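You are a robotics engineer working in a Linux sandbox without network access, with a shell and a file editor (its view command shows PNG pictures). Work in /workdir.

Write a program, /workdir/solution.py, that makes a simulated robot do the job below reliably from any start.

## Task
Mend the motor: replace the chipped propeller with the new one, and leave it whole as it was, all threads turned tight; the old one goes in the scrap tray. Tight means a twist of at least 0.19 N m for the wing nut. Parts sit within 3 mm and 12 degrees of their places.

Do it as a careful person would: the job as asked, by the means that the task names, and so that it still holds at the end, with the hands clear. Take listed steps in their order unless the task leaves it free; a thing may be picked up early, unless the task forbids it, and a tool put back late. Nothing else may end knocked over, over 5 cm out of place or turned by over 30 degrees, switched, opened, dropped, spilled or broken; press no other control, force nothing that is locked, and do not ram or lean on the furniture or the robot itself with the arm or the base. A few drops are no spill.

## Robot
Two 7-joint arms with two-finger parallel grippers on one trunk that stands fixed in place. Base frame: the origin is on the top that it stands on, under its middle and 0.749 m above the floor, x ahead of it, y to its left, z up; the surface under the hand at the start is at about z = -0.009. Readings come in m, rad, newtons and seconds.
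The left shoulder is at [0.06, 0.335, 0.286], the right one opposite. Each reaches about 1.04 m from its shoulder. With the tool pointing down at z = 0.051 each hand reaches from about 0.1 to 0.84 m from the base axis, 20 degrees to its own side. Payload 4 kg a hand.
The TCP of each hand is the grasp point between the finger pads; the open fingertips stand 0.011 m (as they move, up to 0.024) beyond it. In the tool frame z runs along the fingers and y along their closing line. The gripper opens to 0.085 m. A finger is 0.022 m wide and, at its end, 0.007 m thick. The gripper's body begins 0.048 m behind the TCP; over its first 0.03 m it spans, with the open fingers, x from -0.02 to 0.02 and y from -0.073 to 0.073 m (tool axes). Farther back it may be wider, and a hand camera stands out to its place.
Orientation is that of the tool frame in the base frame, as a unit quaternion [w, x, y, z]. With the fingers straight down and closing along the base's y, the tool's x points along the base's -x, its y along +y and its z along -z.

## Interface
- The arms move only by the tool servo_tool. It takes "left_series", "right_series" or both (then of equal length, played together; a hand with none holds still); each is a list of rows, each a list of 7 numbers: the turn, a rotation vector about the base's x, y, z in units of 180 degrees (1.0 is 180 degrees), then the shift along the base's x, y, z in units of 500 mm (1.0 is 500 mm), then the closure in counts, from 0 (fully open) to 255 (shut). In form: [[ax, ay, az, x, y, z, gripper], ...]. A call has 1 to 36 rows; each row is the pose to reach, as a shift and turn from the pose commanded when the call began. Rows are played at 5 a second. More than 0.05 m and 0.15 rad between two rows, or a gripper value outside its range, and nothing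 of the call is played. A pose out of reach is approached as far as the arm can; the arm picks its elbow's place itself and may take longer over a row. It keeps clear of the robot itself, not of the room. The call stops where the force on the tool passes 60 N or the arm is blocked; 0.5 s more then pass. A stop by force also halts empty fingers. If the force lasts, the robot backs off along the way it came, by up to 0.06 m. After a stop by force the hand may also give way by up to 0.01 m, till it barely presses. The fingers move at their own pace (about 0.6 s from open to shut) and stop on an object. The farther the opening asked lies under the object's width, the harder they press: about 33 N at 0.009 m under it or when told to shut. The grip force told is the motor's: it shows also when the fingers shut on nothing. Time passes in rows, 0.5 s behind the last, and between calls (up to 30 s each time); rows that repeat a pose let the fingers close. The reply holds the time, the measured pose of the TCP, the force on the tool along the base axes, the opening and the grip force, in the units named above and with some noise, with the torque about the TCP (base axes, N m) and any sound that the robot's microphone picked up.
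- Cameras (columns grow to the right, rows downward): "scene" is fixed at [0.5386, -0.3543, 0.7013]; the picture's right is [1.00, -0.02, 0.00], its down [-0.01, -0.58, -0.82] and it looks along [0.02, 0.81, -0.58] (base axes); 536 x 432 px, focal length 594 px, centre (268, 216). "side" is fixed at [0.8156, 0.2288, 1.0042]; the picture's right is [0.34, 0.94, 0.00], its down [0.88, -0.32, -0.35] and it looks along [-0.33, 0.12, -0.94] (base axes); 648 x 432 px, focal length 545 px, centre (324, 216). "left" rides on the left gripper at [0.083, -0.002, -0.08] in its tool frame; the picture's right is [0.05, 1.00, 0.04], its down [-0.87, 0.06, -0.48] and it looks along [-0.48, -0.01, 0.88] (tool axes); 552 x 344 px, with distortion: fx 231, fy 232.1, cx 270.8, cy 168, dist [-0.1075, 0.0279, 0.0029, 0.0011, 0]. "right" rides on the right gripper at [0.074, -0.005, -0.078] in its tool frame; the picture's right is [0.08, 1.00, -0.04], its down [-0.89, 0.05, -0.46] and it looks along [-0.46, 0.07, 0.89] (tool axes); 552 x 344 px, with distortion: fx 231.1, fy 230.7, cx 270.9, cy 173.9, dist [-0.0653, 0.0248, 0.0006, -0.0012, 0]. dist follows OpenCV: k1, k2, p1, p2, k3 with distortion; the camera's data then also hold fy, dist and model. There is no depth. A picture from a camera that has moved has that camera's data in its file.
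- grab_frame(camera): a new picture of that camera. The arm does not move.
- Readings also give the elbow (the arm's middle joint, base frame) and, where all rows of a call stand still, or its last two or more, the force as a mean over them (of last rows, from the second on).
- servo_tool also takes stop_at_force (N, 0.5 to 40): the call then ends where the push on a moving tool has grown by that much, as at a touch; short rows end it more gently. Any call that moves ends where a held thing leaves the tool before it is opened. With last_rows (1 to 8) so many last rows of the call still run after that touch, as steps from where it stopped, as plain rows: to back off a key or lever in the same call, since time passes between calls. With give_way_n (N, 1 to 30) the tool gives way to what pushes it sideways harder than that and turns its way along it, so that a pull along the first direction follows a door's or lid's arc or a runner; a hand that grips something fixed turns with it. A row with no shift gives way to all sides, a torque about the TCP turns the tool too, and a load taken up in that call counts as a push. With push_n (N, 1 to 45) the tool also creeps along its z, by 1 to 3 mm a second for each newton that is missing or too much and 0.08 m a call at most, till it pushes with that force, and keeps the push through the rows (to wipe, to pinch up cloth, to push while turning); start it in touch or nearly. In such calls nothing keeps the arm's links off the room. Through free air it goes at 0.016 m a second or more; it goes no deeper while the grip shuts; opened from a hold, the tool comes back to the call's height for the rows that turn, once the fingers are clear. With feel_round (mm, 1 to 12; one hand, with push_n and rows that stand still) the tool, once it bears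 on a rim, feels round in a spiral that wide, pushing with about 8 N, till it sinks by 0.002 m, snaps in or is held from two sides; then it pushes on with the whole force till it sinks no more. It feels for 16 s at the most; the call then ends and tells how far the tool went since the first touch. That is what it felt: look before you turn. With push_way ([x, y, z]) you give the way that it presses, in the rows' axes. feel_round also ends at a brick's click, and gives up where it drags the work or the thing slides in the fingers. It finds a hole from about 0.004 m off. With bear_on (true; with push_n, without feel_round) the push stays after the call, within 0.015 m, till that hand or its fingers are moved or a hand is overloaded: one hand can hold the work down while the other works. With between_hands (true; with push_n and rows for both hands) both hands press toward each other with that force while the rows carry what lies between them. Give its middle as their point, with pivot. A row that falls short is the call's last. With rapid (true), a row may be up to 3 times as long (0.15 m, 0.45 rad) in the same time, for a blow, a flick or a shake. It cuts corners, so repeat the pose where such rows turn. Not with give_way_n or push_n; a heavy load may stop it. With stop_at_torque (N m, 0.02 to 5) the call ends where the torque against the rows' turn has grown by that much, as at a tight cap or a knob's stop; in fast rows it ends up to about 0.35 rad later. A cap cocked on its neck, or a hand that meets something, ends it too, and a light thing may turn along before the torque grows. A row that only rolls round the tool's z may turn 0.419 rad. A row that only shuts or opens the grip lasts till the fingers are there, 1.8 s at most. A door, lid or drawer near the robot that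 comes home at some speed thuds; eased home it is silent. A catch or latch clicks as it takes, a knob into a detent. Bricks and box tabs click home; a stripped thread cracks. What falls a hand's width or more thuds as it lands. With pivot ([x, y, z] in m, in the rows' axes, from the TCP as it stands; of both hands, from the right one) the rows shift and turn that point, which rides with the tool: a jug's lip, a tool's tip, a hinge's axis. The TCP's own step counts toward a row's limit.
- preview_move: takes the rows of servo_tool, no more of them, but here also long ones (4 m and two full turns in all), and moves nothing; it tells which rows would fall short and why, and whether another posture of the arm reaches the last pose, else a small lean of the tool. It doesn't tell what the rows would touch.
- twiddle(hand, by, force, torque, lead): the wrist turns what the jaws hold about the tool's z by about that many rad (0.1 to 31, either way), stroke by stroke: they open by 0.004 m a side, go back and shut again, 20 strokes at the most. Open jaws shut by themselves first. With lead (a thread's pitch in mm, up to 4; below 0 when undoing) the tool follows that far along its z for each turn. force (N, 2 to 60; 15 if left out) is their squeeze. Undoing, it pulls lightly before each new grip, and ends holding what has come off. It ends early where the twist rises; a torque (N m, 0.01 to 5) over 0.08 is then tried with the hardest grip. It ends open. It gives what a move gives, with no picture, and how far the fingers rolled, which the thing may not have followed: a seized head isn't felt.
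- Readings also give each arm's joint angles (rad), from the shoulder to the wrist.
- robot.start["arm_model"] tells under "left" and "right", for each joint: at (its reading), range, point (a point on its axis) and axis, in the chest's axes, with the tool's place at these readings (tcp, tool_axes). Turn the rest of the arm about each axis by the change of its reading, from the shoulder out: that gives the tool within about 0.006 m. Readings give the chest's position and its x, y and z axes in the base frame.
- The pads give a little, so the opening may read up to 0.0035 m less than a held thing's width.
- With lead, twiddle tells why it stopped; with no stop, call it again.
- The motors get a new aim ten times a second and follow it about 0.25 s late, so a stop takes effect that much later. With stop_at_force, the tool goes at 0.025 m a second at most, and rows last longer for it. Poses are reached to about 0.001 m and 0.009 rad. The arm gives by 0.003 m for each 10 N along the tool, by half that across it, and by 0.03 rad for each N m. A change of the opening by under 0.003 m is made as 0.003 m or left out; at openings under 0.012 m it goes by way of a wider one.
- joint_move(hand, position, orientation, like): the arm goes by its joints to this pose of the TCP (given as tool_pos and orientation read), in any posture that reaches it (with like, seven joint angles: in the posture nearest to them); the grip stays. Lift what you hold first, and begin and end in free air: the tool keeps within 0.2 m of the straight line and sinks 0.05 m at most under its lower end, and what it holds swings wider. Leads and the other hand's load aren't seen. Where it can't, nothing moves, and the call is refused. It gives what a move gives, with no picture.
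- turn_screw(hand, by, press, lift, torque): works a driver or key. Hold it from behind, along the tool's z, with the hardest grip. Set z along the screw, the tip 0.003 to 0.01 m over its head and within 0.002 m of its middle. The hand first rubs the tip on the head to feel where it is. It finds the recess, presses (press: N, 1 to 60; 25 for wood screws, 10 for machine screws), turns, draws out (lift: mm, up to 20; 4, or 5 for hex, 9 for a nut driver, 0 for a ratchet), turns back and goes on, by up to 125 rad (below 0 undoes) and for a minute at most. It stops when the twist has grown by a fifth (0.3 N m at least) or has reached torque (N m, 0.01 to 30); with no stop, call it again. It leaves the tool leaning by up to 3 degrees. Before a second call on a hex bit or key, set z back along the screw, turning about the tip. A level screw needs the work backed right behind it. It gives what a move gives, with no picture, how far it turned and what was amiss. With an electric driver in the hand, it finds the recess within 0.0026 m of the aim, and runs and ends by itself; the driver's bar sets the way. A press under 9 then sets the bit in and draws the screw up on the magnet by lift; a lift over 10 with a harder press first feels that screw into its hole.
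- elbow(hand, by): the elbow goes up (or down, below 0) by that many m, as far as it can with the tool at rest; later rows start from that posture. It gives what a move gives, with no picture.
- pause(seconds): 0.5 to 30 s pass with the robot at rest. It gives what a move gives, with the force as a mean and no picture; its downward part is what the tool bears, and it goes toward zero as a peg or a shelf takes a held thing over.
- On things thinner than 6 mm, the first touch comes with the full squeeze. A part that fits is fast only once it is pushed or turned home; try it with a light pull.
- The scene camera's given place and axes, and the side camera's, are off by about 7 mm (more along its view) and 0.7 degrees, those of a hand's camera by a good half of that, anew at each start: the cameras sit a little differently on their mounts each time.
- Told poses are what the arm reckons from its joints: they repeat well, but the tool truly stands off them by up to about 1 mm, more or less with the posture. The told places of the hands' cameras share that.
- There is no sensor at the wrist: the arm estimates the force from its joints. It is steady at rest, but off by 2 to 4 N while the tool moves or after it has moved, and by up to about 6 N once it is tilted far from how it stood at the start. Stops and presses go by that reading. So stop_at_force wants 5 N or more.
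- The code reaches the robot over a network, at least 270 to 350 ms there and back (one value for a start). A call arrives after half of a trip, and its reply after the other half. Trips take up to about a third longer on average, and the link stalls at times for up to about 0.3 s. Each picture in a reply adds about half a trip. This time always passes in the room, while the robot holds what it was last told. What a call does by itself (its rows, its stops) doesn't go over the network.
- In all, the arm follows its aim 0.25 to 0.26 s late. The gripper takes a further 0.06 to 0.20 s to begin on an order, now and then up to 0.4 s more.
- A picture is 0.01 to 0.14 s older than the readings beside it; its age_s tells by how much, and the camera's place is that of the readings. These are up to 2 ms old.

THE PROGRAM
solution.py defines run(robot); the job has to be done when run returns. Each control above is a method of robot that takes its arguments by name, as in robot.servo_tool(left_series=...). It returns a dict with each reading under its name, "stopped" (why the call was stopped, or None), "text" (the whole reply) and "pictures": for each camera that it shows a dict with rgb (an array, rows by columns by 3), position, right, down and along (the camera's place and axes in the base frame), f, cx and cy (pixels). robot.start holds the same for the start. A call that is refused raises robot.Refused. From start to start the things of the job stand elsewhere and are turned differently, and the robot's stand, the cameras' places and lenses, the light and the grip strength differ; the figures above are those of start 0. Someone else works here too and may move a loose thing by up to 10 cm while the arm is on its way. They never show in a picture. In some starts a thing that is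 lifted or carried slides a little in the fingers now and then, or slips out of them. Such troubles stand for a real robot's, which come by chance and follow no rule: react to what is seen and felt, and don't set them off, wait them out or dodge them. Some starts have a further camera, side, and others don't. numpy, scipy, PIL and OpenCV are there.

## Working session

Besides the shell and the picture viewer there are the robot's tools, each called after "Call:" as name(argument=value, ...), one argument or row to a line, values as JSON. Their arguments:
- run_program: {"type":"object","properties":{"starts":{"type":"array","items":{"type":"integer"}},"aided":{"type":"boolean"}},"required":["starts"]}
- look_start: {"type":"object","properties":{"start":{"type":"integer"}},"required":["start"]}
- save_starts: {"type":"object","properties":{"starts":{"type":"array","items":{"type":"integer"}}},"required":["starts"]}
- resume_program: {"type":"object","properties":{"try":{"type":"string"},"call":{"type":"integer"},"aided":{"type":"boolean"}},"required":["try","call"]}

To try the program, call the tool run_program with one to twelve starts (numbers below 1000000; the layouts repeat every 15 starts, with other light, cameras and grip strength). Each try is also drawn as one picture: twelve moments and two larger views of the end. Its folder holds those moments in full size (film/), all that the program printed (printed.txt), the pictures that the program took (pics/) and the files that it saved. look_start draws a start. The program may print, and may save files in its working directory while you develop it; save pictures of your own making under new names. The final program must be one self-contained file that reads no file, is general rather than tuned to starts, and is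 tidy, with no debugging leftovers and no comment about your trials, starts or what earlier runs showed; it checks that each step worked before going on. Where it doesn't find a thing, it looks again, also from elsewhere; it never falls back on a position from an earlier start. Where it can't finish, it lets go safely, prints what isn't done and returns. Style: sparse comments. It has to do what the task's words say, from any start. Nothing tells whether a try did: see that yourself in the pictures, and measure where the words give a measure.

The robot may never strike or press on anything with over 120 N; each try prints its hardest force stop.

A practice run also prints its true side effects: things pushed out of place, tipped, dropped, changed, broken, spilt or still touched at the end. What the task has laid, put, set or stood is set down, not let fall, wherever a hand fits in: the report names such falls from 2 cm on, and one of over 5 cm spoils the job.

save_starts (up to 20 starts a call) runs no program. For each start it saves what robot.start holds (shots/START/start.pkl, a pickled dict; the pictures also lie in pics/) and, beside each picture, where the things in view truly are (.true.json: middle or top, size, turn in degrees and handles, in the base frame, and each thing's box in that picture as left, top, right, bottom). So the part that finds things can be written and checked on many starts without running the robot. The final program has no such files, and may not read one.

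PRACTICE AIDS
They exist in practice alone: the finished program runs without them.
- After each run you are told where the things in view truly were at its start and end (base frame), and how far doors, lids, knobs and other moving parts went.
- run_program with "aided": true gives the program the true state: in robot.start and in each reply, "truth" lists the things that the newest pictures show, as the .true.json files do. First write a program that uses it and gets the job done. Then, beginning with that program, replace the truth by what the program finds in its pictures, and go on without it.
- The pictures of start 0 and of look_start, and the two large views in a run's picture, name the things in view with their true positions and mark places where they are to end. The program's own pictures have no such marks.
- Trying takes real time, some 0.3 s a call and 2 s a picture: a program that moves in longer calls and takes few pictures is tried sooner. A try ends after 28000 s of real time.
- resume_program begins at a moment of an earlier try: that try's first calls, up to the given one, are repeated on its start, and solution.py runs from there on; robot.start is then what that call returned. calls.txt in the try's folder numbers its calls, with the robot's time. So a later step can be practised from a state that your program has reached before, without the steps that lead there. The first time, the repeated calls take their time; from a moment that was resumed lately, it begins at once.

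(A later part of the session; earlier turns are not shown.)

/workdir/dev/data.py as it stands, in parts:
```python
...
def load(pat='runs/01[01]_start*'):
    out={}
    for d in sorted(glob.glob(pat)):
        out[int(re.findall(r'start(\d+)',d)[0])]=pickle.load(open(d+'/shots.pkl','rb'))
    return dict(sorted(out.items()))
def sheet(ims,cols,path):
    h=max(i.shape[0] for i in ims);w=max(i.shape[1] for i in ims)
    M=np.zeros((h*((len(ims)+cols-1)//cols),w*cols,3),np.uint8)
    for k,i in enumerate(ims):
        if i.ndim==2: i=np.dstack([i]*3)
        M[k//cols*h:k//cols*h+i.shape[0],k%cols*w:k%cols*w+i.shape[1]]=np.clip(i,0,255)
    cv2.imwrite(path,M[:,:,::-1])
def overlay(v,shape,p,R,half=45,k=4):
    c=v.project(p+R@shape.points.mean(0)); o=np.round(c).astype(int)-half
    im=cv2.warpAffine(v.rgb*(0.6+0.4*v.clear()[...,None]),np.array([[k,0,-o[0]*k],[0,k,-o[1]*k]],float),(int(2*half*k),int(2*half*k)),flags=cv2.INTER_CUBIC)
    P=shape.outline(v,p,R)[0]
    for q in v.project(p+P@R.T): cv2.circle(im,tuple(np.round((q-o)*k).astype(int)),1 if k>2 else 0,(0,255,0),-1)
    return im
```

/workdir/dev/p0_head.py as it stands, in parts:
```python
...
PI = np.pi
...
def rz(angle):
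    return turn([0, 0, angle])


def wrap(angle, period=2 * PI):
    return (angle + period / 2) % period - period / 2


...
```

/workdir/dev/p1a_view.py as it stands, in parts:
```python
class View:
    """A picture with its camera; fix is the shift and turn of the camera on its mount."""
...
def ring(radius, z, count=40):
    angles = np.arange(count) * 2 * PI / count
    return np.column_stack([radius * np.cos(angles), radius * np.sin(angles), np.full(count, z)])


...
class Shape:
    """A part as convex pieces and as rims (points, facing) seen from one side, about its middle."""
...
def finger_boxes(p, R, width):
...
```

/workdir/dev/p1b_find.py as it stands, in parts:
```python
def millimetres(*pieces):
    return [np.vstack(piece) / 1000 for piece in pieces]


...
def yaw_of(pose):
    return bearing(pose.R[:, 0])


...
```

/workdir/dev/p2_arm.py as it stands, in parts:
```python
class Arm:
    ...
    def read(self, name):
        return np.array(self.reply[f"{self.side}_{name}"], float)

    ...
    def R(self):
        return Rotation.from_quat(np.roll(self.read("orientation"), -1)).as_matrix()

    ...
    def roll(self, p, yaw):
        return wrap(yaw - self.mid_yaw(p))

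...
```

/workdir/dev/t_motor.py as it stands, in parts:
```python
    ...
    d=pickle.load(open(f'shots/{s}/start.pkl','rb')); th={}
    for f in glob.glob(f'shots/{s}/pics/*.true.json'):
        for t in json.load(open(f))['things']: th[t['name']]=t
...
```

```bash
cd /workdir; cat dev/p1b_find.py
```

```text
def millimetres(*pieces):
    return [np.vstack(piece) / 1000 for piece in pieces]


WING = bevelled((9.3, 21.8), (-2.9, 2.9), (3.3, 21), 1.25)
BOSS = [ring(10.4, 0), ring(10.8, 0.4), ring(10.8, 14.7), ring(10.4, 15.1)]
BLADE = np.array([(22, -10.1, 9.5), (49.6, -20.9, 10.8), (75.2, -23.4, 13.3), (90.5, -19.4, 14.7),
                  (98.6, -10.6, 17.5), (97.5, -4.6, 17.8), (89.7, 6, 19.5), (76.1, 14.8, 20.9),
                  (59.8, 18, 22.5), (46.3, 18.3, 23.1), (22.2, 10.9, 24.2)])
HUB = [ring(26, 0), ring(26, 25.3), ring(21, 34)]
OPPOSITE = [-1, -1, 1]
NUT = Shape(millimetres(BOSS, WING, WING * OPPOSITE), [(ring(0.0052, 0.0151), 1), (ring(0.0052, 0), -1)], redness)
PROPELLER = Shape(millimetres(HUB, BLADE, BLADE * OPPOSITE),
                  [(ring(0.0051, 0.034), 1), (ring(0.021, 0.034), 1), (ring(0.0255, 0), -1)])
WASHER = Shape(millimetres([ring(13.9, 0), ring(13.9, 8.2), ring(13.2, 9)]),
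               [(ring(0.0052, 0.009), 1), (ring(0.0052, 0), -1)])
TRAY = Shape([np.vstack([box((-0.065, 0.065), (-0.125, 0.125), (0.019, 0.022)),
                         box((-0.062, 0.062), (-0.122, 0.122), (0,))])])

# Heights over the bench of the propeller's seat, the washer's, the nut's and the shaft's end.
PROPELLER_SEAT, WASHER_SEAT, NUT_SEAT, SHAFT_END = 0.070, 0.104, 0.113, 0.125
PITCH = 0.0015

Pose = namedtuple("Pose", "p R score", defaults=[0.0])
LEVEL = np.array([0.01, 0.01, 1e-5, 1e-5, 1e-5, 0.2])
UPRIGHT = np.array([0.01, 0.01, 0.005, 1e-5, 1e-5, 0.2])
ON_SHAFT = np.array([0.0003, 0.0003, 0.004, 1e-5, 1e-5, 0.2])
LOOSE = np.array([0.01, 0.01, 0.005, 0.2, 0.2, 0.2])


def yaw_of(pose):
    return bearing(pose.R[:, 0])


def fit(shape, views, guess, slack, reaches=(6, 4, 2.5, 2), frame=np.eye(3)):
    """Lay a shape's outline on the pictures' edges; slack is the doubt in its shift and turn along frame."""
    def pose(x):
        x = x * slack
        return guess.p + frame @ x[:3], turn(frame @ x[3:]) @ guess.R

    def errors(x):
        p, R = pose(x)
        return np.concatenate([e.errors(p, R, reach / 2) for e in edges] + [x])

    x = np.zeros(6)
    for reach in reaches:
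        edges = [Edges(view, shape, *pose(x), reach) for view in views]
        x = least_squares(errors, x, max_nfev=4).x
    return Pose(*pose(x), np.mean([e.score(*pose(x)) for e in edges]))


def best_fit(shape, views, guesses, slack, frame=np.eye(3)):
    rough = sorted((fit(shape, views, guess, slack, (6, 3), frame) for guess in guesses), key=lambda f: -f.score)
    fine = [fit(shape, views, guess, slack, (4, 2.5, 2, 2), frame) for guess in rough[:3]]
    return max(fine, key=lambda f: f.score, default=Pose(np.zeros(3), np.eye(3)))


def red_spots(view, z):
    """Red patches of about the nut's size, as (pixel, point on the level z)."""
    red, spots = redness(view.rgb) * view.clear(), []
    for level in (0.45, 0.6, 0.8):
        mask = cv2.morphologyEx((red > level).astype(np.uint8), cv2.MORPH_CLOSE, np.ones((3, 3), np.uint8))
        count, labels, stats, centres = cv2.connectedComponentsWithStats(mask)
        for k in np.flatnonzero(stats[1:, cv2.CC_STAT_AREA] > 12) + 1:
            p = view.on_level(centres[k], z)
            depth = (p - view.eye) @ view.axes[:, 2]
            area = stats[k, cv2.CC_STAT_AREA] * depth ** 3 / np.linalg.norm(p - view.eye) / np.prod(view.focal)
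            if 1.2e-4 < area < 1.5e-3 and all(span(p, other) > 0.025 for _, other in spots):
                if np.percentile(red[labels == k], 75) > level + 0.1:
                    spots.append((centres[k], p))
    return spots


def motor_places(views):
    """Where a red patch stands on something dark, the likeliest first."""
    z = NUT_SEAT + 0.005
    body = np.vstack([ring(0.022, -0.04, 12), ring(0.03, -0.07, 12)])
    spots = []
    for k, view in enumerate(views):
        bright = np.percentile(view.rgb.max(2), 75)
        for _, p in red_spots(view, z):
            colours = view.sample(view.project(p + body))
            dark = np.mean((colours.max(1) < 0.7 * bright) & (redness(colours) < 0.3))
            if dark > 0.4 and np.hypot(*p[:2]) < 1.2:
                spots.append((k, p, dark))
    places = []
    for _, p, _ in spots:
        near = {k: (q, dark) for k, q, dark in spots if span(p, q) < 0.04}
        places.append((sum(dark ** 2 for _, dark in near.values()), np.mean([q for q, _ in near.values()], 0)))
    return [p for _, p in sorted(places, key=lambda place: -place[0])]


def motor_in(view, near):
    """The poses of the nut and of the propeller under it, if the picture shows them close to a point."""
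    for _, p in sorted(red_spots(view, near[2]), key=lambda spot: span(spot[1], near)):
        if span(p, near) < 0.06:
            nut = best_fit(NUT, [view], [Pose(p, rz(a)) for a in np.arange(6) * PI / 6], LEVEL)
            under = nut.p - 0.0375 * UP
            propeller = best_fit(PROPELLER, [view], [Pose(under, rz(a)) for a in np.arange(20) * PI / 20], ON_SHAFT)
            if nut.score > 0.35 and propeller.score > 0.25:
                return nut, propeller
    return None


def calibrate(views, nut, z_doubt, fix=None):
    """The hand camera's error on its mount and the nut's pose, from pictures of the nut from all round."""
    doubt = np.array([0.02, 0.02, z_doubt, 0.3, 0.004, 0.004, 0.006, 0.007, 0.007, 0.007])
    first = np.r_[nut.p, yaw_of(nut), np.zeros(6)]

    def apply(x):
        values = first + x * doubt
        for view in views:
            view.correct(values[4:])
        return values[:3], rz(values[3])

    def spot_errors(x):
        p, _ = apply(x)
        return np.concatenate([view.project(p) - pixel for view, pixel in spots] + [x])

    def edge_errors(x):
        p, R = apply(x)
        return np.concatenate([e.errors(p, R, reach / 2) for e in edges] + [x])

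    if fix is None:
        spots = [(view, pixel) for view in views for pixel, p in red_spots(view, nut.p[2]) if span(p, nut.p) < 0.04]
        x = least_squares(spot_errors, np.zeros(10), loss="soft_l1", f_scale=2).x
    else:
        x = np.r_[np.zeros(4), fix] / doubt
    for reach in (6, 4, 3, 2, 2):
        p, R = apply(x)
        edges = [Edges(view, NUT, p, R, reach) for view in views]
        x = least_squares(edge_errors, x, max_nfev=8).x
    p, R = apply(x)
    return (x * doubt)[4:], Pose(p, R, np.mean([e.score(p, R) for e in edges]))


def outline_peaks(shape, view, centre, half, cell, turns, count=4):
    """Places on a level where the picture's edges run like the shape's outline in one of the given turns."""
    image, valid, grid = view.plan(centre, half, cell)
    image = cv2.GaussianBlur(image, (0, 0), 1.2)
    gx, gy = np.gradient(image, axis=(0, 1))
    total = np.sum(gx * gx + gy * gy, 2) + (0.03 * image.mean(2) + 1) ** 2
    field = np.dstack([np.sum(gx * gx - gy * gy, 2), np.sum(2 * gx * gy, 2)]) * (valid / total)[..., None]
    radius = int(np.linalg.norm(shape.points, axis=1).max() / cell) + 3
    field = np.pad(field, ((radius, radius), (radius, radius), (0, 0))).astype(np.float32)
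    above = View({"rgb": np.zeros((1, 1, 3)), "position": 50 * UP, "right": [0, 1, 0], "down": [1, 0, 0],
                  "along": -UP, "f": 50 / cell, "cx": radius + 0.5, "cy": radius + 0.5})
    scores = []
    for R in turns:
        points, normals, _ = shape.outline(above, np.zeros(3), R, 1.0)
        columns, rows = np.round(above.project(points @ R.T)).astype(int).T
        ny, nx = normals.T
        pattern = np.zeros((2 * radius + 1, 2 * radius + 1, 2), np.float32)
        np.add.at(pattern, (rows, columns), np.column_stack([nx * nx - ny * ny, 2 * nx * ny]) / len(points))
        scores.append(cv2.matchTemplate(field, pattern, cv2.TM_CCORR))
    score, which = np.max(scores, 0), np.argmax(scores, 0)
    peaks = np.argwhere((score == ndimage.maximum_filter(score, radius // 2 | 1)) & (score > 0.12))
    peaks = sorted(map(tuple, peaks), key=lambda peak: -score[peak])[:count]
    return [Pose(grid[peak], turns[which[peak]], score[peak]) for peak in peaks]


def footprint(grid, pose, half_x, half_y):
    local = (grid - pose.p) @ rz(yaw_of(pose))
    return (np.abs(local[..., 0]) < half_x) & (np.abs(local[..., 1]) < half_y)


def bare_bench(image, sample):
    """The cells of a plan that are smooth and coloured like most of the sample's cells."""
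    logs = np.log(cv2.GaussianBlur(image, (0, 0), 0.8) + 12)
    slope = np.linalg.norm(np.concatenate(np.gradient(logs, axis=(0, 1)), 2), axis=2)
    logs -= np.median(logs[sample], 0)
    light = logs.mean(2)
    return (np.linalg.norm(logs - light[..., None], axis=2) < 0.1) & (np.abs(light) < 0.45) & (slope < 0.12)
```

```bash
cd /workdir; cat dev/p2_arm.py dev/dbg.py dev/c1.py
```

```text
class Arm:
    """One arm, moved in absolute poses."""

    def __init__(self, robot, side):
        self.robot, self.side, self.reply = robot, side, robot.start
        model = robot.start["arm_model"][side]
        joints = np.array(model["point"])
        self.shoulder = at(joints[0], joints[1][2]) + robot.start["chest position"]
        upper, fore = np.linalg.norm(joints[3] - joints[1]), np.linalg.norm(joints[5] - joints[3])
        self.hand = np.linalg.norm(model["tcp"] - joints[5])
        self.nearest = np.sqrt(upper ** 2 + fore ** 2 + 2 * upper * fore * np.cos(model["range"][3][1]))
        self.farthest = upper + fore - 0.01
        self.aim = self.p, self.R
        self.width = self.opening

    def read(self, name):
        return np.array(self.reply[f"{self.side}_{name}"], float)

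    @property
    def p(self):
        return self.read("tool_pos")

    @property
    def R(self):
        return Rotation.from_quat(np.roll(self.read("orientation"), -1)).as_matrix()

    @property
    def opening(self):
        return float(self.read("opening"))

    def room(self, p, R):
        """How far a pose lies inside the arm's reach."""
        stretch = np.linalg.norm(p - self.hand * R[:, 2] - self.shoulder)
        return min(stretch - self.nearest, self.farthest - stretch)

    def mid_yaw(self, p):
        """The yaw at which the last joint is in the middle of its range."""
        return bearing(p - self.shoulder) + PI

    def roll(self, p, yaw):
        return wrap(yaw - self.mid_yaw(p))

    def roll_now(self):
        roll = self.roll(self.aim[0], split(self.aim[1])[0])
        joint = self.read("joint angles")[6] * (-1 if self.side == "left" else 1)
        return joint + wrap(roll - joint)

    def play(self, poses, **options):
        """Play (position, orientation[, opening]) rows; returns why they were stopped."""
        for first in range(0, len(poses), 36):
            rows, (p0, R0) = [], self.aim
            for p, R, *width in poses[first:first + 36]:
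                self.width = width[0] if width else self.width
                closure = np.clip(round(255 * (1 - self.width / 0.085)), 0, 255)
                rows.append([float(v) for v in (*turn_vector(R @ R0.T) / PI, *(p - p0) / 0.5, closure)])
            self.reply = self.robot.servo_tool(**{f"{self.side}_series": rows}, **options)
            short = self.reply["stopped"] or "out of reach" in self.reply["text"] or "push_n" in options
            self.aim = (self.p, self.R) if short else (p, R)
            if self.reply["stopped"]:
                return self.reply["stopped"]
        return None

    def move(self, p, R=None, width=None, speed=0.2, rest=1, **options):
        """Go straight to a pose, rolling the way that the last joint allows."""
        p0, R0 = self.aim
        R = R0 if R is None else R
        (yaw0, lean0), (yaw1, lean1) = split(R0), split(R)
        roll = self.roll_now() - wrap(self.mid_yaw(p) - self.mid_yaw(p0))
        yaw = wrap(yaw1 - yaw0)
        if abs(roll + yaw) > PI + 0.2:
            yaw = wrap(roll + yaw) - roll
        angle = abs(yaw) + np.linalg.norm(lean1 - lean0)
        count = int(np.ceil(max(np.linalg.norm(p - p0) / (0.2 * speed), angle / 0.14, 1)))
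        parts = list(np.arange(1, count + 1) / count)
        if speed > 0.05:
            parts = [0.3 / count] + parts[:-1] + [1 - 0.3 / count, 1.0]
        self.width = self.width if width is None else width
        return self.play([(p0 + s * (p - p0), rz(yaw0 + s * yaw) @ turn(lean0 + s * (lean1 - lean0)) @ DOWN)
                          for s in parts + [1.0] * rest], **options)

    def settle(self, p, R):
        """Take up what is left of the servo's error."""
        for _ in range(3):
            shift, twist = p - self.p, turn_vector(R @ self.R.T)
            if np.linalg.norm(shift) < 0.0004 and np.linalg.norm(twist) < 0.01 or np.linalg.norm(shift) > 0.01:
                break
            self.play([(self.aim[0] + 0.8 * shift, turn(0.6 * twist) @ self.aim[1])] * 2)

    def touch(self, z, force=6.0, speed=0.012):
        """Go down toward z; True if something was met on the way."""
        return bool(self.move(at(self.aim[0], z), speed=speed, rest=0, stop_at_force=force))

    def jaws(self, width, rows=1):
        self.play([(*self.aim, width)] * rows)


import pickle
_log=open('log.txt','w')
def log(*a): print(*a,file=_log,flush=True)
def show(a,tag):
    y,l=split(a.R)
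    log(tag,'t=%.1f'%a.reply['time'],'p',a.p,'err',((a.p-a.aim[0])*1000).round(1),'yaw %.1f roll %.2f'%(np.degrees(y),a.roll_now()),'lean',np.degrees(l[:2]).round(1),'F',a.read('force'),'Mz',a.read('moment')[2],'open',a.opening,'gf',a.read('grip_force'),'j',a.read('joint angles')[[2,3,6]],'el',a.read('elbow')[2],str(a.reply['stopped'] or '')[:100],
      [l[:200] for l in a.reply['text'].split('\n') if not l.startswith(('left_','right_','chest','time','left joints','right joints','stopped'))] or '')
def run(robot):
    T = {t['name']: t for t in robot.start['truth']}
    n = np.array(T['wing nut']['centre']); z0=T['chipped propeller']['foot_top_z'][0]-0.07
    side,other=('left','right') if n[1]>0 else ('right','left')
    a,b=Arm(robot,side),Arm(robot,other)
    shots=[]
    def look(arm,tag,cam=None):
        g=robot.grab_frame(camera=cam or arm.side)
        shots.append(dict(tag=tag,pic=g['pictures'][cam or arm.side],p=arm.p,R=arm.R,opening=arm.opening,truth=g.get('truth')))
    q=at(b.shoulder+[0.3,0,0],0.42)
    b.move(at(b.p,0.42)); b.move(q,tool(split(b.R)[0]+wrap(b.mid_yaw(q)-b.mid_yaw(b.p)))); show(b,'parked')
    s=np.sign(a.roll_now())
    for r,h,off in [(2.1,0.32,0),(0,0.32,0),(-2.1,0.32,0),(-1.57,0.2,0.05),(-1.57,0.165,0),(0,0.165,0),(1.57,0.165,0),(1.57,0.2,-0.05)]:
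        y=a.mid_yaw(n)+s*r
        p=at(n,z0+h)+off*heading(y+PI/2)*(-s)
        a.move(p,tool(y),rest=2); show(a,'view'); look(a,'view')
    a.move(at(n,z0+0.175),tool(a.mid_yaw(n)),width=0); a.settle(at(n,z0+0.175),tool(a.mid_yaw(n))); show(a,'settled')
    a.touch(z0+0.14); show(a,'touch'); log('tip',a.p[2]-T['wing nut']['foot_top_z'][1]); shots.append(dict(tag='touch',p=a.p))
    a.move(at(n,z0+0.2))
    a.jaws(0.075)
    t=[t for sh in shots for t in sh.get('truth') or [] if t['name']=='new propeller'][-1]
    P=np.array(t['centre']); y=a.mid_yaw(P)+wrap(np.radians(t['yaw'])-a.mid_yaw(P),PI)
    a.move(at(P,z0+0.2),tool(y)); show(a,'prop'); look(a,'prop')
    a.move(at(P,z0+0.08),tool(y),rest=2); show(a,'prop'); look(a,'prop')
    pickle.dump(dict(shots=shots,T=T),open('shots.pkl','wb'))
```

```bash
cd /workdir; cat dev/base.py dev/data.py dev/t_cal.py; cat mont.py; ls runs
```

```text
import os; os.environ['OMP_NUM_THREADS']='1'; os.environ['OPENBLAS_NUM_THREADS']='1'
import sys,json,time; sys.path.insert(0,'dev')
from data import *
for _f in ['p0_head','p1a_view','p1b_find','p2_arm']: exec(compile(open(f'dev/{_f}.py').read(),f'dev/{_f}.py','exec'))
np.set_printoptions(suppress=True,linewidth=200)
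import pickle,glob,re,numpy as np,cv2
def load(pat='runs/01[01]_start*'):
    out={}
    for d in sorted(glob.glob(pat)):
        out[int(re.findall(r'start(\d+)',d)[0])]=pickle.load(open(d+'/shots.pkl','rb'))
    return dict(sorted(out.items()))
def sheet(ims,cols,path):
    h=max(i.shape[0] for i in ims);w=max(i.shape[1] for i in ims)
    M=np.zeros((h*((len(ims)+cols-1)//cols),w*cols,3),np.uint8)
    for k,i in enumerate(ims):
        if i.ndim==2: i=np.dstack([i]*3)
        M[k//cols*h:k//cols*h+i.shape[0],k%cols*w:k%cols*w+i.shape[1]]=np.clip(i,0,255)
    cv2.imwrite(path,M[:,:,::-1])
def overlay(v,shape,p,R,half=45,k=4):
    c=v.project(p+R@shape.points.mean(0)); o=np.round(c).astype(int)-half
    im=cv2.warpAffine(v.rgb*(0.6+0.4*v.clear()[...,None]),np.array([[k,0,-o[0]*k],[0,k,-o[1]*k]],float),(int(2*half*k),int(2*half*k)),flags=cv2.INTER_CUBIC)
    P=shape.outline(v,p,R)[0]
    for q in v.project(p+P@R.T): cv2.circle(im,tuple(np.round((q-o)*k).astype(int)),1 if k>2 else 0,(0,255,0),-1)
    return im
from base import *
D=load(); ims=[]; C={}
for s,d in D.items():
    T={t['name']:t for sh in d['shots'] for t in sh.get('truth') or [] if 'centre' in t}
    err=lambda f,n: '%s %.1f %.2f'%(((f.p-T[n]['centre'])*1e3).round(1),np.degrees(wrap(yaw_of(f)-np.radians(T[n]['yaw']),PI)),f.score) if n in T else 'n/a %.2f'%f.score
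    vs=[View(x['pic'],fingers=finger_boxes(x['p'],x['R'],x['opening'])) for x in d['shots'] if x['tag']=='view']
    t0=time.time()
    nut,old=motor_in(vs[0],at(T['wing nut']['centre'],0.118)); a='%.2f %.2f'%(nut.score,old.score)
    fix,nut=calibrate(vs,nut,0.01); b=err(nut,'wing nut')
    fix,nut=calibrate(vs,Pose(at(nut.p,T['wing nut']['centre'][2]),nut.R),1e-4,fix+np.r_[vs[0].axes.T@UP*(T['wing nut']['centre'][2]-nut.p[2]),0,0,0]); C[s]=fix
    old=fit(PROPELLER,vs,Pose(nut.p-0.0375*UP,old.R),ON_SHAFT); z0=old.p[2]-0.087
    new=best_fit(PROPELLER,vs[:3],[g for v in vs[:3] for g in outline_peaks(PROPELLER,v,at(nut.p,z0+0.017),0.42,0.003,[rz(a) for a in np.arange(24)*PI/24]) if span(g.p,nut.p)>0.08],LEVEL)
    tray=best_fit(TRAY,vs[:3],[g._replace(p=at(g.p,z0+0.011)) for v in vs[:3] for g in outline_peaks(TRAY,v,at(nut.p,z0+0.02),0.42,0.004,[rz(a) for a in np.arange(45)*PI/45],2)],LEVEL)
    print(s,a,'| nut',b,err(nut,'wing nut'),'| old',err(old,'chipped propeller'),'| new',err(new,'new propeller'),'| tray',err(tray,'scrap tray'),'%.1fs'%(time.time()-t0))
    seen=False;free=True
    for v in vs[:3]:
        im,valid,grid=v.plan(at(nut.p,z0),0.5,0.005); seen=seen|valid; smp=valid&footprint(grid,new,0.12,0.1)
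        free=free&(bare_bench(im,smp)|~valid) if smp.sum()>50 else free
        if v is vs[0]: base=im*valid[...,None]
        else: base=np.where((base.sum(2)==0)[...,None],im*valid[...,None],base)
    base[...,1]+=60*(seen&free); ims.append(base)
sheet(ims,8,'v/a.png'); pickle.dump(C,open('dev/cal.pkl','wb'))
import sys
from PIL import Image
out=sys.argv[1]; cols=int(sys.argv[2]); sc=float(sys.argv[3]); fs=sys.argv[4:]
crop=None
if fs[0].startswith('crop='): crop=tuple(map(int,fs[0][5:].split(','))); fs=fs[1:]
ims=[Image.open(f).convert('RGB') for f in fs]
if crop: ims=[i.crop(crop) for i in ims]
ims=[i.resize((int(i.width*sc),int(i.height*sc)),Image.BICUBIC) for i in ims]
w=max(i.width for i in ims);h=max(i.height for i in ims)
M=Image.new('RGB',(cols*w,h*((len(ims)+cols-1)//cols)))
for i,im in enumerate(ims): M.paste(im,((i%cols)*w,(i//cols)*h))
M.save(out)
002_start0
003_start0
004_start0
005_start0
006_start0
007_start0
008_start0
009_start0
010_start11
010_start17
010_start4
010_start6
011_start0
011_start1
011_start10
011_start12
011_start13
011_start14
011_start19
011_start3
011_start5
011_start7
011_start8
011_start9
```

```bash
cd /workdir; cat dev/e4.py | head -150; ls runs/005_start0 runs/006_start0; nproc; free -g
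```

```text
def run(robot):
    a = Arm(robot, 'left')
    n = np.array([0.5046,0.4116]); z0=-0.009; py=np.radians(46)
    S=lambda h,q=n: np.array([q[0],q[1],z0+h])
    def tr(*names):
        a.look()
        for x in names: t=a.truth(x); print('   ',t and (t['centre'],t['yaw'],t['tilt'],t['foot_top_z']))
    N=[0.4205,0.1997]; W=[0.4799,0.2408]; P=[0.380,0.325]
    a.move(S(0.2,P),np.radians(107),grip=30); a.move(S(0.08,P),hold=2); tr()
    a.move(S(0.031,P),step=0.01,hold=2); tr(); a.jaws(0); a.show('shut'); tr('new propeller')
    a.move(S(0.19,P)); a.move(S(0.19),py+np.pi); a.move(S(0.168),py+np.pi,hold=2); a.show('above'); tr('new propeller')
    a.move(S(0.095),step=0.002,stop_at_force=8); a.show('touch'); tr('new propeller')
    a.pause(); a.show('pause')
    a.jaws(0.07); tr('new propeller'); a.move(S(0.19))
    a.move(S(0.19,W),np.pi,grip=110); a.move(S(0.05,W),hold=2); a.move(S(0.0265,W),step=0.008,hold=2); a.jaws(0); a.show('shut'); tr('zinc anode washer')
    a.move(S(0.19,W)); a.move(S(0.19),py+np.pi); a.move(S(0.16,n+[0.003,0]),py+np.pi,hold=2); a.show('above'); tr('zinc anode washer')
    a.move(S(0.125,n+[0.003,0]),step=0.002,stop_at_force=6); a.show('touch'); tr('zinc anode washer')
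    a.rows([[0]*6+[255]]*3,push_n=10,feel_round=5); a.show('feel'); tr('zinc anode washer')
    a.move(S(0.125,a.p),step=0.002,stop_at_force=6); a.show('touch'); tr('zinc anode washer')
    a.jaws(0.05); tr('zinc anode washer'); a.move(S(0.19))
    a.move(S(0.19,N),np.pi,grip=70); a.move(S(0.05,N),hold=2); a.move(S(0.030,N),step=0.008,hold=2); a.jaws(0); a.show('shut'); tr('wing nut')
    a.move(S(0.19,N)); a.move(S(0.19),py+np.pi); a.move(S(0.165),py+np.pi,hold=2); a.show('above'); tr('wing nut')
    a.move(S(0.14),step=0.002,stop_at_force=6); a.show('touch'); tr('wing nut')
    for i in range(3):
        a.last=robot.twiddle(hand='left',by=25,lead=1.5,torque=0.3); a.show('tw'); tr('wing nut')
        if a.last['stopped']: break
    a.save()
runs/005_start0:
calls.txt
film
film.png
pics
printed.txt
shots.pkl
solution.py

runs/006_start0:
calls.txt
film
film.png
pics
printed.txt
shots.pkl
solution.py
2
               total        used        free      shared  buff/cache   available
Mem:               3           0           3           0           0           3
Swap:              0           0           0
```

View /workdir/start0/pics/000_scene.png

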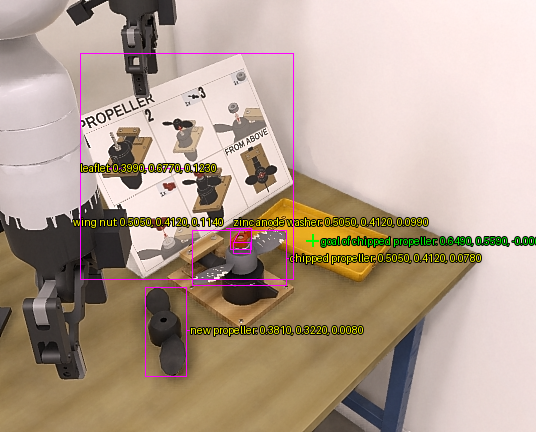

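```bash
cd /workdir; ls runs/005_start0/pics runs/006_start0/pics; python3 -c "
import pickle
for r in ['005','006']:
    d=pickle.load(open(f'runs/{r}_start0/shots.pkl','rb'))
    print(type(d),len(d)); x=d[0]; print(x.keys() if hasattr(x,'keys') else [type(i) for i in x])
"; grep -n "def look" -A12 dev/lib0.py; python3 mont.py v/a.png 4 0.75 runs/006_start0/pics/*_left.png
```

```text
runs/005_start0/pics:
022_left.json
022_left.png
025_left.json
025_left.png
028_left.json
028_left.png
030_left.json
030_left.png
032_left.json
032_left.png
035_left.json
035_left.png
037_left.json
037_left.png
040_left.json
040_left.png
042_left.json
042_left.png
046_left.json
046_left.png
050_left.json
050_left.png
053_left.json
053_left.png
055_left.json
055_left.png
057_left.json
057_left.png
061_left.json
061_left.png
065_left.json
065_left.png
068_left.json
068_left.png
072_left.json
072_left.png
074_left.json
074_left.png
076_left.json
076_left.png

runs/006_start0/pics:
068_left.json
068_left.png
070_left.json
070_left.png
073_left.json
073_left.png
077_left.json
077_left.png
081_left.json
081_left.png
084_left.json
084_left.png
090_left.json
090_left.png
095_left.json
095_left.png
097_left.json
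097_left.png
099_left.json
099_left.png
101_left.json
101_left.png
103_left.json
103_left.png
110_left.json
110_left.png
114_left.json
114_left.png
116_left.json
116_left.png
119_left.json
119_left.png
122_left.json
122_left.png
125_left.json
125_left.png
<class 'list'> 20
dict_keys(['stopped', 'text', 'time', 'left_tool_pos', 'left_orientation', 'left_force', 'left_moment', 'left_opening', 'left_grip_force', 'left_joint angles', 'left_elbow', 'right_tool_pos', 'right_orientation', 'right_force', 'right_moment', 'right_opening', 'right_grip_force', 'right_joint angles', 'right_elbow', "left joints allow a turn about the tool's z of", 'chest position', 'chest axes', 'truth', 'pictures', 'taken'])
<class 'list'> 18
dict_keys(['stopped', 'text', 'time', 'left_tool_pos', 'left_orientation', 'left_force', 'left_mean force', 'left_moment', 'left_opening', 'left_grip_force', 'left_joint angles', 'left_elbow', 'right_tool_pos', 'right_orientation', 'right_force', 'right_mean force', 'right_moment', 'right_opening', 'right_grip_force', 'right_joint angles', 'right_elbow', "left joints allow a turn about the tool's z of", 'chest position', 'chest axes', 'truth', 'pictures', 'taken'])
52:    def look(s, cam=None):
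53-        g = s.r.grab_frame(camera=cam or s.side)
54-        s.last = {**s.last, **g}
55-        s.shots.append(dict(s.last))
56-        return g['pictures'][cam or s.side]
57-    def pause(s, t=0.5):
58-        s.last = s.r.pause(seconds=t)
59-    def truth(s, name):
60-        for t in s.last.get('truth',[]):
61-            if t['name']==name: return t
62-    def save(s): pickle.dump(s.shots, open('shots.pkl','wb'))
```

View /workdir/v/a.png

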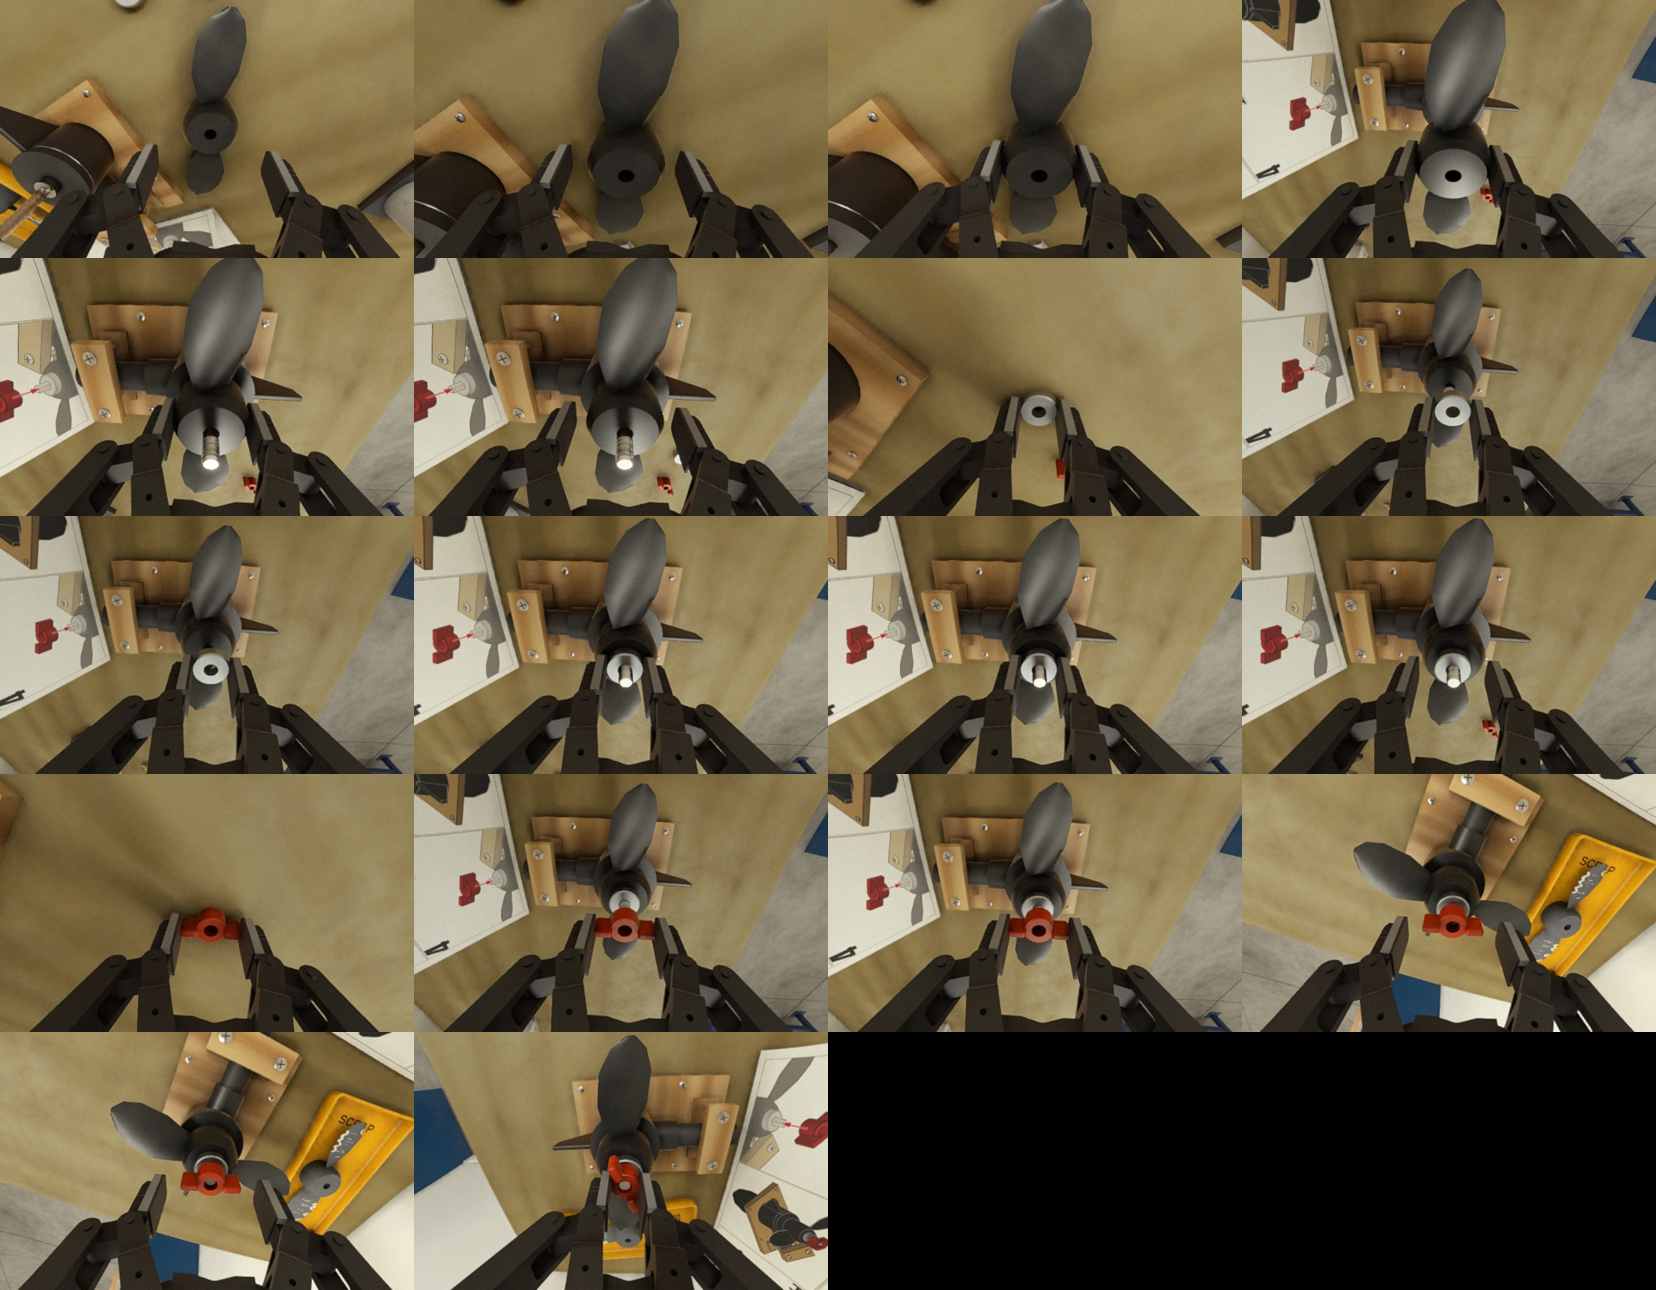

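```bash
cd /workdir; cat > dev/t_hand.py <<'E'
from base import *
fix=pickle.load(open('dev/cal.pkl','rb'))[0]
S={'wing nut':NUT,'zinc anode washer':WASHER,'new propeller':PROPELLER,'chipped propeller':PROPELLER}
ims=[]; rng=np.random.default_rng(0)
for r in ['005','006']:
  for k,x in enumerate(pickle.load(open(f'runs/{r}_start0/shots.pkl','rb'))):
    p=np.array(x['left_tool_pos']);R=Rotation.from_quat(np.roll(x['left_orientation'],-1)).as_matrix()
    v=View(x['pictures']['left'],fix,finger_boxes(p,R,x['left_opening']))
    for t in x['truth']:
        if t['name'] in S and np.linalg.norm(np.array(t['centre'])-p)<0.032 and x['left_grip_force']>10 and abs(x['left_opening']-{'w':0.044,'z':0.028}.get(t['name'][0],0.052))<0.003:
            sh=S[t['name']]; g=Pose(np.array(t['centre'])+rng.normal(0,0.001,3),rz(np.radians(t['yaw'] or 0)))
            o=[]
            for sl in (np.array([0.004,0.0005,0.002,1e-5,1e-5,0.1]),np.array([0.004,0.0005,0.002,0.02,0.15,0.1])):
                g=g._replace(p=g.p-R[:,1]*((g.p-p)@R[:,1]))
                f=fit(sh,[v],g,sl,frame=R); o.append('%s tilt %s yaw %.1f s %.2f'%((((f.p-t['centre'])@R)*1e3).round(1),np.degrees(f.R[:,2]@R)[:2].round(1),np.degrees(wrap(yaw_of(f)-np.radians(t['yaw'] or 0),PI)),f.score))
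            print(r,k,t['name'][:7],t['tilt'],(((t['centre']-p)@R)*1e3).round(1),'|',' | '.join(o))
            if sh is WASHER: ims.append(overlay(v,sh,f.p,f.R,40,4))
sheet(ims,4,'v/a.png')
E
python3 dev/t_hand.py
```

```text
005 0 wing nu 0 [ 0.2 -0.3 19.7] | [-0.5  0.5  1. ] tilt [-0.2  0.4] yaw 0.1 s 0.85 | [-0.4  0.5  0.8] tilt [0.2 0.5] yaw -0.0 s 0.85
005 1 wing nu 0 [ 0.4  0.1 18.8] | [-0.3 -0.1  1.1] tilt [0.  0.2] yaw 0.4 s 0.85 | [-0.3 -0.1  1.1] tilt [-0.1  0.3] yaw 0.3 s 0.85
005 2 wing nu 0 [ 0.6 -0.4 19.5] | [-0.6  0.3  0.5] tilt [0.1 0.2] yaw 0.1 s 0.83 | [-0.7  0.3  0.6] tilt [-0.1  0.4] yaw 0.0 s 0.83
005 7 zinc an 0 [-0.1 -0.5 22.2] | [-5.2  1.1  1.9] tilt [-0.2 -0.2] yaw 5.3 s 0.46 | [-3.7  1.1  1.8] tilt [-15.3   0.2] yaw 3.8 s 0.56
005 8 zinc an 0 [ 0.6  0.  22.4] | [-1.2  0.4  2. ] tilt [-0.2 -0.2] yaw -0.6 s 0.82 | [-1.4  0.4  2.2] tilt [ 0.8 -0.4] yaw -0.7 s 0.83
005 9 zinc an 0 [ 0.2 -0.4 22.3] | [-0.9  0.3  1.3] tilt [-0.1  0.2] yaw 0.2 s 0.67 | [-1.1  0.3  1.6] tilt [ 0.3 -0.4] yaw 0.5 s 0.67
005 13 chipped 0 [ 0.5  0.5 13.3] | [ 0.6 -0.4  0.6] tilt [-0.1 -0. ] yaw -0.1 s 0.57 | [ 0.5 -0.4  0.7] tilt [-0.4 -0.3] yaw 0.0 s 0.58
005 14 chipped 0 [ 0.7  0.1 13.4] | [ 0.4 -0.1  0.5] tilt [-0.1 -0. ] yaw -0.0 s 0.67 | [ 0.3 -0.1  0.6] tilt [-0.1 -0.3] yaw 0.0 s 0.67
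005 15 chipped 0 [ 0.7 -0.1 13.4] | [-0.2 -0.3  0.6] tilt [ 0.2 -0.3] yaw -0.6 s 0.64 | [-0.2 -0.3  0.6] tilt [-0.1 -0.3] yaw -0.5 s 0.64
006 2 new pro 0 [ 0.   0.4 13.6] | [-0.  -0.3  0.5] tilt [-0.1  0.2] yaw -0.3 s 0.61 | [-0.  -0.3  0.5] tilt [-0.3  0.4] yaw -0.3 s 0.61
006 3 new pro 0 [ 0.   0.1 14.7] | [-0.1 -0.1 -0.5] tilt [0.1 0. ] yaw 0.2 s 0.79 | [-0.1 -0.2 -0.5] tilt [-0.1  0.3] yaw 0.1 s 0.80
006 4 new pro 0 [-0.5  0.5 13.7] | [ 0.4 -0.5  0.4] tilt [0.1 0. ] yaw 0.1 s 0.68 | [ 0.4 -0.5  0.5] tilt [-0.1  0.2] yaw 0.1 s 0.68
006 6 zinc an 0 [ 0.1  0.6 23. ] | [-0.3 -0.4  1.4] tilt [-0. -0.] yaw -0.4 s 0.68 | [ 0.1 -0.5  0.9] tilt [-0. -0.] yaw 1.6 s 0.68
006 7 zinc an 0 [ 0.3  0.4 22.7] | [-0.6 -0.1  1.1] tilt [-0.   0.1] yaw -0.2 s 0.80 | [-0.7 -0.1  1.2] tilt [0.4 0.3] yaw -0.7 s 0.80
006 8 zinc an 0 [ 0.   0.7 22.9] | [-0.4 -0.5  1.3] tilt [-0.   0.1] yaw -0.4 s 0.83 | [-0.6 -0.5  1.6] tilt [0.6 0.4] yaw -0.6 s 0.85
006 9 zinc an 0 [-0.1  0.1 22.9] | [-2.6  0.6 -0.5] tilt [0.1 0. ] yaw 8.0 s 0.44 | [-3.2  0.5 -0. ] tilt [-7. -0.] yaw -4.1 s 0.48
006 10 zinc an 0 [-0.3 -0.2 22.9] | [-0.1  0.4  0.9] tilt [0.2 0.2] yaw 0.5 s 0.62 | [ 0.5  0.3 -0. ] tilt [-2.3  0.1] yaw -0.7 s 0.62
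006 12 wing nu 0 [ 0.7 -0.3 19.9] | [-0.7  0.3  0.6] tilt [-0.1 -0.1] yaw -0.1 s 0.84 | [-0.7  0.3  0.7] tilt [-0.3 -0.1] yaw -0.1 s 0.84
006 13 wing nu 0 [ 0.   0.6 19.6] | [-0.1 -0.6  0.8] tilt [-0.1 -0. ] yaw -0.1 s 0.91 | [-0.1 -0.6  0.7] tilt [0.  0.1] yaw -0.2 s 0.91
006 14 wing nu 1 [-0.5 -0.1 20.4] | [-0.1 -0.1  0.5] tilt [-0.1 -0. ] yaw -0.1 s 0.89 | [ 0.3 -0.2  0. ] tilt [1.4 0. ] yaw -0.1 s 0.91
```

View /workdir/v/a.png

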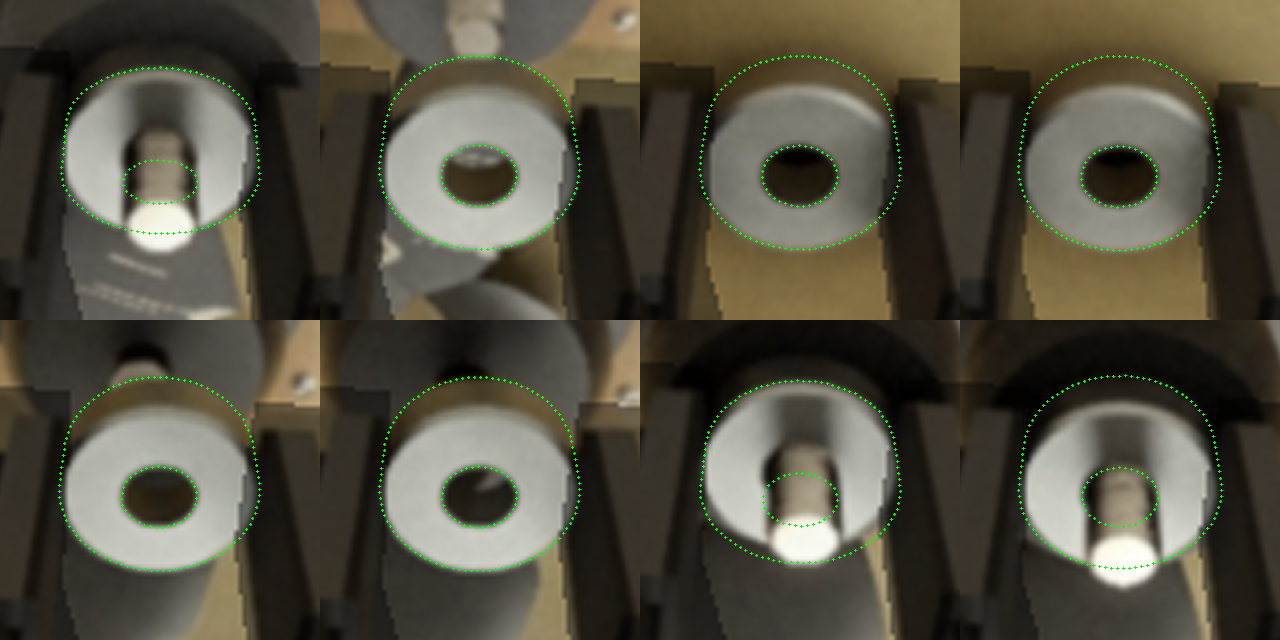

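```bash
cd /workdir; python3 - <<'E'
s=open('dev/p1b_find.py').read()
s=s.replace('''WASHER = Shape(millimetres([ring(13.9, 0), ring(13.9, 8.2), ring(13.2, 9)]),
               [(ring(0.0052, 0.009), 1), (ring(0.0052, 0), -1)])''','''WASHER = Shape(millimetres([ring(13.2, 0), ring(13.8, 0.7), ring(13.8, 8.3), ring(13.2, 9)]),
               [(ring(0.0051, 0.009), 1), (ring(0.0133, 0.0088), 1), (ring(0.0051, 0), -1), (ring(0.0133, 0.0002), -1)])''')
open('dev/p1b_find.py','w').write(s)
E
python3 dev/t_hand.py | grep zinc; ls shots/0 shots/0/pics; cat shots/0/pics/*scene.true.json | head -c 2500
```

```text
005 7 zinc an 0 [-0.1 -0.5 22.2] | [-0.2  0.7  0.8] tilt [-0.2 -0.2] yaw -1.2 s 0.61 | [-3.4  0.8  3.5] tilt [15.8  0.1] yaw -0.9 s 0.37
005 8 zinc an 0 [ 0.6  0.  22.4] | [-0.3  0.4  0.8] tilt [-0.2 -0.2] yaw -0.8 s 0.81 | [0.1 0.3 0.4] tilt [-1.  -0.4] yaw -0.8 s 0.81
005 9 zinc an 0 [ 0.2 -0.4 22.3] | [ 1.2  0.3 -1.1] tilt [-0.1  0.2] yaw 0.5 s 0.58 | [0.1 0.4 0.7] tilt [4. 0.] yaw 0.5 s 0.62
006 6 zinc an 0 [ 0.1  0.6 23. ] | [ 0.8 -0.5  0.1] tilt [0. 0.] yaw -0.1 s 0.60 | [ 0.4 -0.4  1. ] tilt [4.3 0.5] yaw -0.6 s 0.63
006 7 zinc an 0 [ 0.3  0.4 22.7] | [ 0.1 -0.2  0.3] tilt [-0.   0.1] yaw -0.5 s 0.80 | [ 0.8 -0.3 -0.6] tilt [-1.3  0.4] yaw -0.8 s 0.81
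006 8 zinc an 0 [ 0.   0.7 22.9] | [ 0.4 -0.6  0.3] tilt [-0.   0.1] yaw -0.2 s 0.81 | [ 0.7 -0.6  0. ] tilt [0.2 0.7] yaw -1.0 s 0.77
006 9 zinc an 0 [-0.1  0.1 22.9] | [ 1.   0.1 -0.7] tilt [0.1 0. ] yaw -0.2 s 0.58 | [-1.4  0.1  1.1] tilt [15.2  0.1] yaw 2.5 s 0.40
006 10 zinc an 0 [-0.3 -0.2 22.9] | [ 0.9  0.3 -0.2] tilt [0.2 0.2] yaw -0.8 s 0.58 | [0.  0.4 1.3] tilt [6.9 0.3] yaw -0.5 s 0.63
shots/0:
pics
start.pkl

shots/0/pics:
000_left.json
000_left.png
000_left.true.json
000_right.json
000_right.png
000_right.true.json
000_scene.json
000_scene.png
000_scene.true.json
000_side.json
000_side.png
000_side.true.json
{"time_s": 0.0, "things": [{"name": "new propeller", "centre": [0.381, 0.322, 0.008], "size": [0.196, 0.052, 0.034], "yaw": -70.0, "tilt": 0, "foot_top_z": [-0.009, 0.025], "box": [145, 287, 186, 376]}, {"name": "zinc anode washer", "centre": [0.505, 0.412, 0.099], "size": [0.028, 0.028, 0.009], "yaw": 46.0, "tilt": 0, "foot_top_z": [0.095, 0.104], "box": [233, 242, 250, 253]}, {"name": "wing nut", "centre": [0.505, 0.412, 0.114], "size": [0.044, 0.022, 0.021], "yaw": 46.0, "tilt": 0, "foot_top_z": [0.104, 0.125], "box": [230, 228, 251, 249]}, {"name": "chipped propeller", "centre": [0.505, 0.412, 0.078], "size": [0.196, 0.052, 0.034], "yaw": 46.0, "tilt": 0, "foot_top_z": [0.061, 0.095], "box": [192, 230, 286, 285]}, {"name": "scrap tray", "top": [0.649, 0.559, -0.006], "size": [0.12, 0.24], "yaw": 54.0}, {"name": "leaflet", "centre": [0.399, 0.677, 0.123], "size": [0.42, 0.193, 0.265], "yaw": 47.0, "tilt": 0, "foot_top_z": [-0.009, 0.256], "box": [80, 53, 293, 279]}, {"name": "yellow plug", "centre": [0.092, 0.183, -0.002], "size": [0.016, 0.016, 0.042], "yaw": 9.0, "tilt": 90, "foot_top_z": [-0.012, 0.008]}]}
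```

```bash
cd /workdir; cat > dev/t_lay.py <<'E'
from base import *
ims=[]
for s in range(15):
    T={}
    for f in glob.glob(f'shots/{s}/pics/*.true.json'):
        for t in json.load(open(f))['things']: T[t['name']]=t
    im=np.full((360,360,3),255,np.uint8); sg=1 if T['wing nut']['centre'][1]>0 else -1
    px=lambda q: (int(180-(q[1]-sg*0.4)*400),int(350-q[0]*400))
    for n,t in T.items():
        c=np.array(t.get('centre') or t['top']); h=np.array(t['size'][:2])/2
        P=[px(c+rz(np.radians(t['yaw'] or 0))@[a*h[0],b*h[1],0]) for a,b in [(1,1),(1,-1),(-1,-1),(-1,1)]]
        col={'leaflet':(0,0,255),'scrap tray':(230,170,0),'new propeller':(0,160,0),'chipped propeller':(255,0,0)}.get(n,(90,90,90))
        cv2.polylines(im,[np.array(P)],True,col,1)
        if n not in('leaflet','scrap tray','new propeller','chipped propeller','wing nut','zinc anode washer'): cv2.putText(im,n[:12],px(c),0,0.35,(0,0,0))
    cv2.circle(im,px(T['wing nut']['centre']),int(0.11*400),(255,150,150)); cv2.circle(im,px([0.06,sg*0.335]),int(0.06*400),(0,0,0))
    cv2.putText(im,str(s),(5,15),0,0.5,(0,0,0)); im[0]=0; im[:,0]=0; ims.append(im)
    n=np.array(T['wing nut']['centre']); L=T.get('leaflet'); Rm=rz(np.radians(T['chipped propeller']['yaw']))
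    if L:
        Rl=rz(np.radians(L['yaw'])); print(s,n[:2],'old yaw',T['chipped propeller']['yaw'],'leaf yaw',L['yaw'],'leaf',((L['centre']-n)@Rl)[:2].round(3),'tray',((T['scrap tray']['top']-n)@Rl)[:2].round(3) if 'scrap tray' in T else None,'new',((T['new propeller']['centre']-n)@Rl)[:2].round(3) if 'new propeller' in T else None)
sheet(ims,5,'v/a.png')
E
python3 dev/t_lay.py
```

```text
0 [0.505 0.412] old yaw 46.0 leaf yaw 47.0 leaf [0.122 0.258] tray [ 0.206 -0.005] new [-0.15   0.029]Traceback (most recent call last):
  File "/workdir/dev/t_lay.py", line 19, in <module>
    Rl=rz(np.radians(L['yaw'])); print(s,n[:2],'old yaw',T['chipped propeller']['yaw'],'leaf yaw',L['yaw'],'leaf',((L['centre']-n)@Rl)[:2].round(3),'tray',((T['scrap tray']['top']-n)@Rl)[:2].round(3) if 'scrap tray' in T else None,'new',((T['new propeller']['centre']-n)@Rl)[:2].round(3) if 'new propeller' in T else None)
                                                                                                                                                             ~~~~~~~~~~~~~~~^^^^^^^
KeyError: 'top'
```

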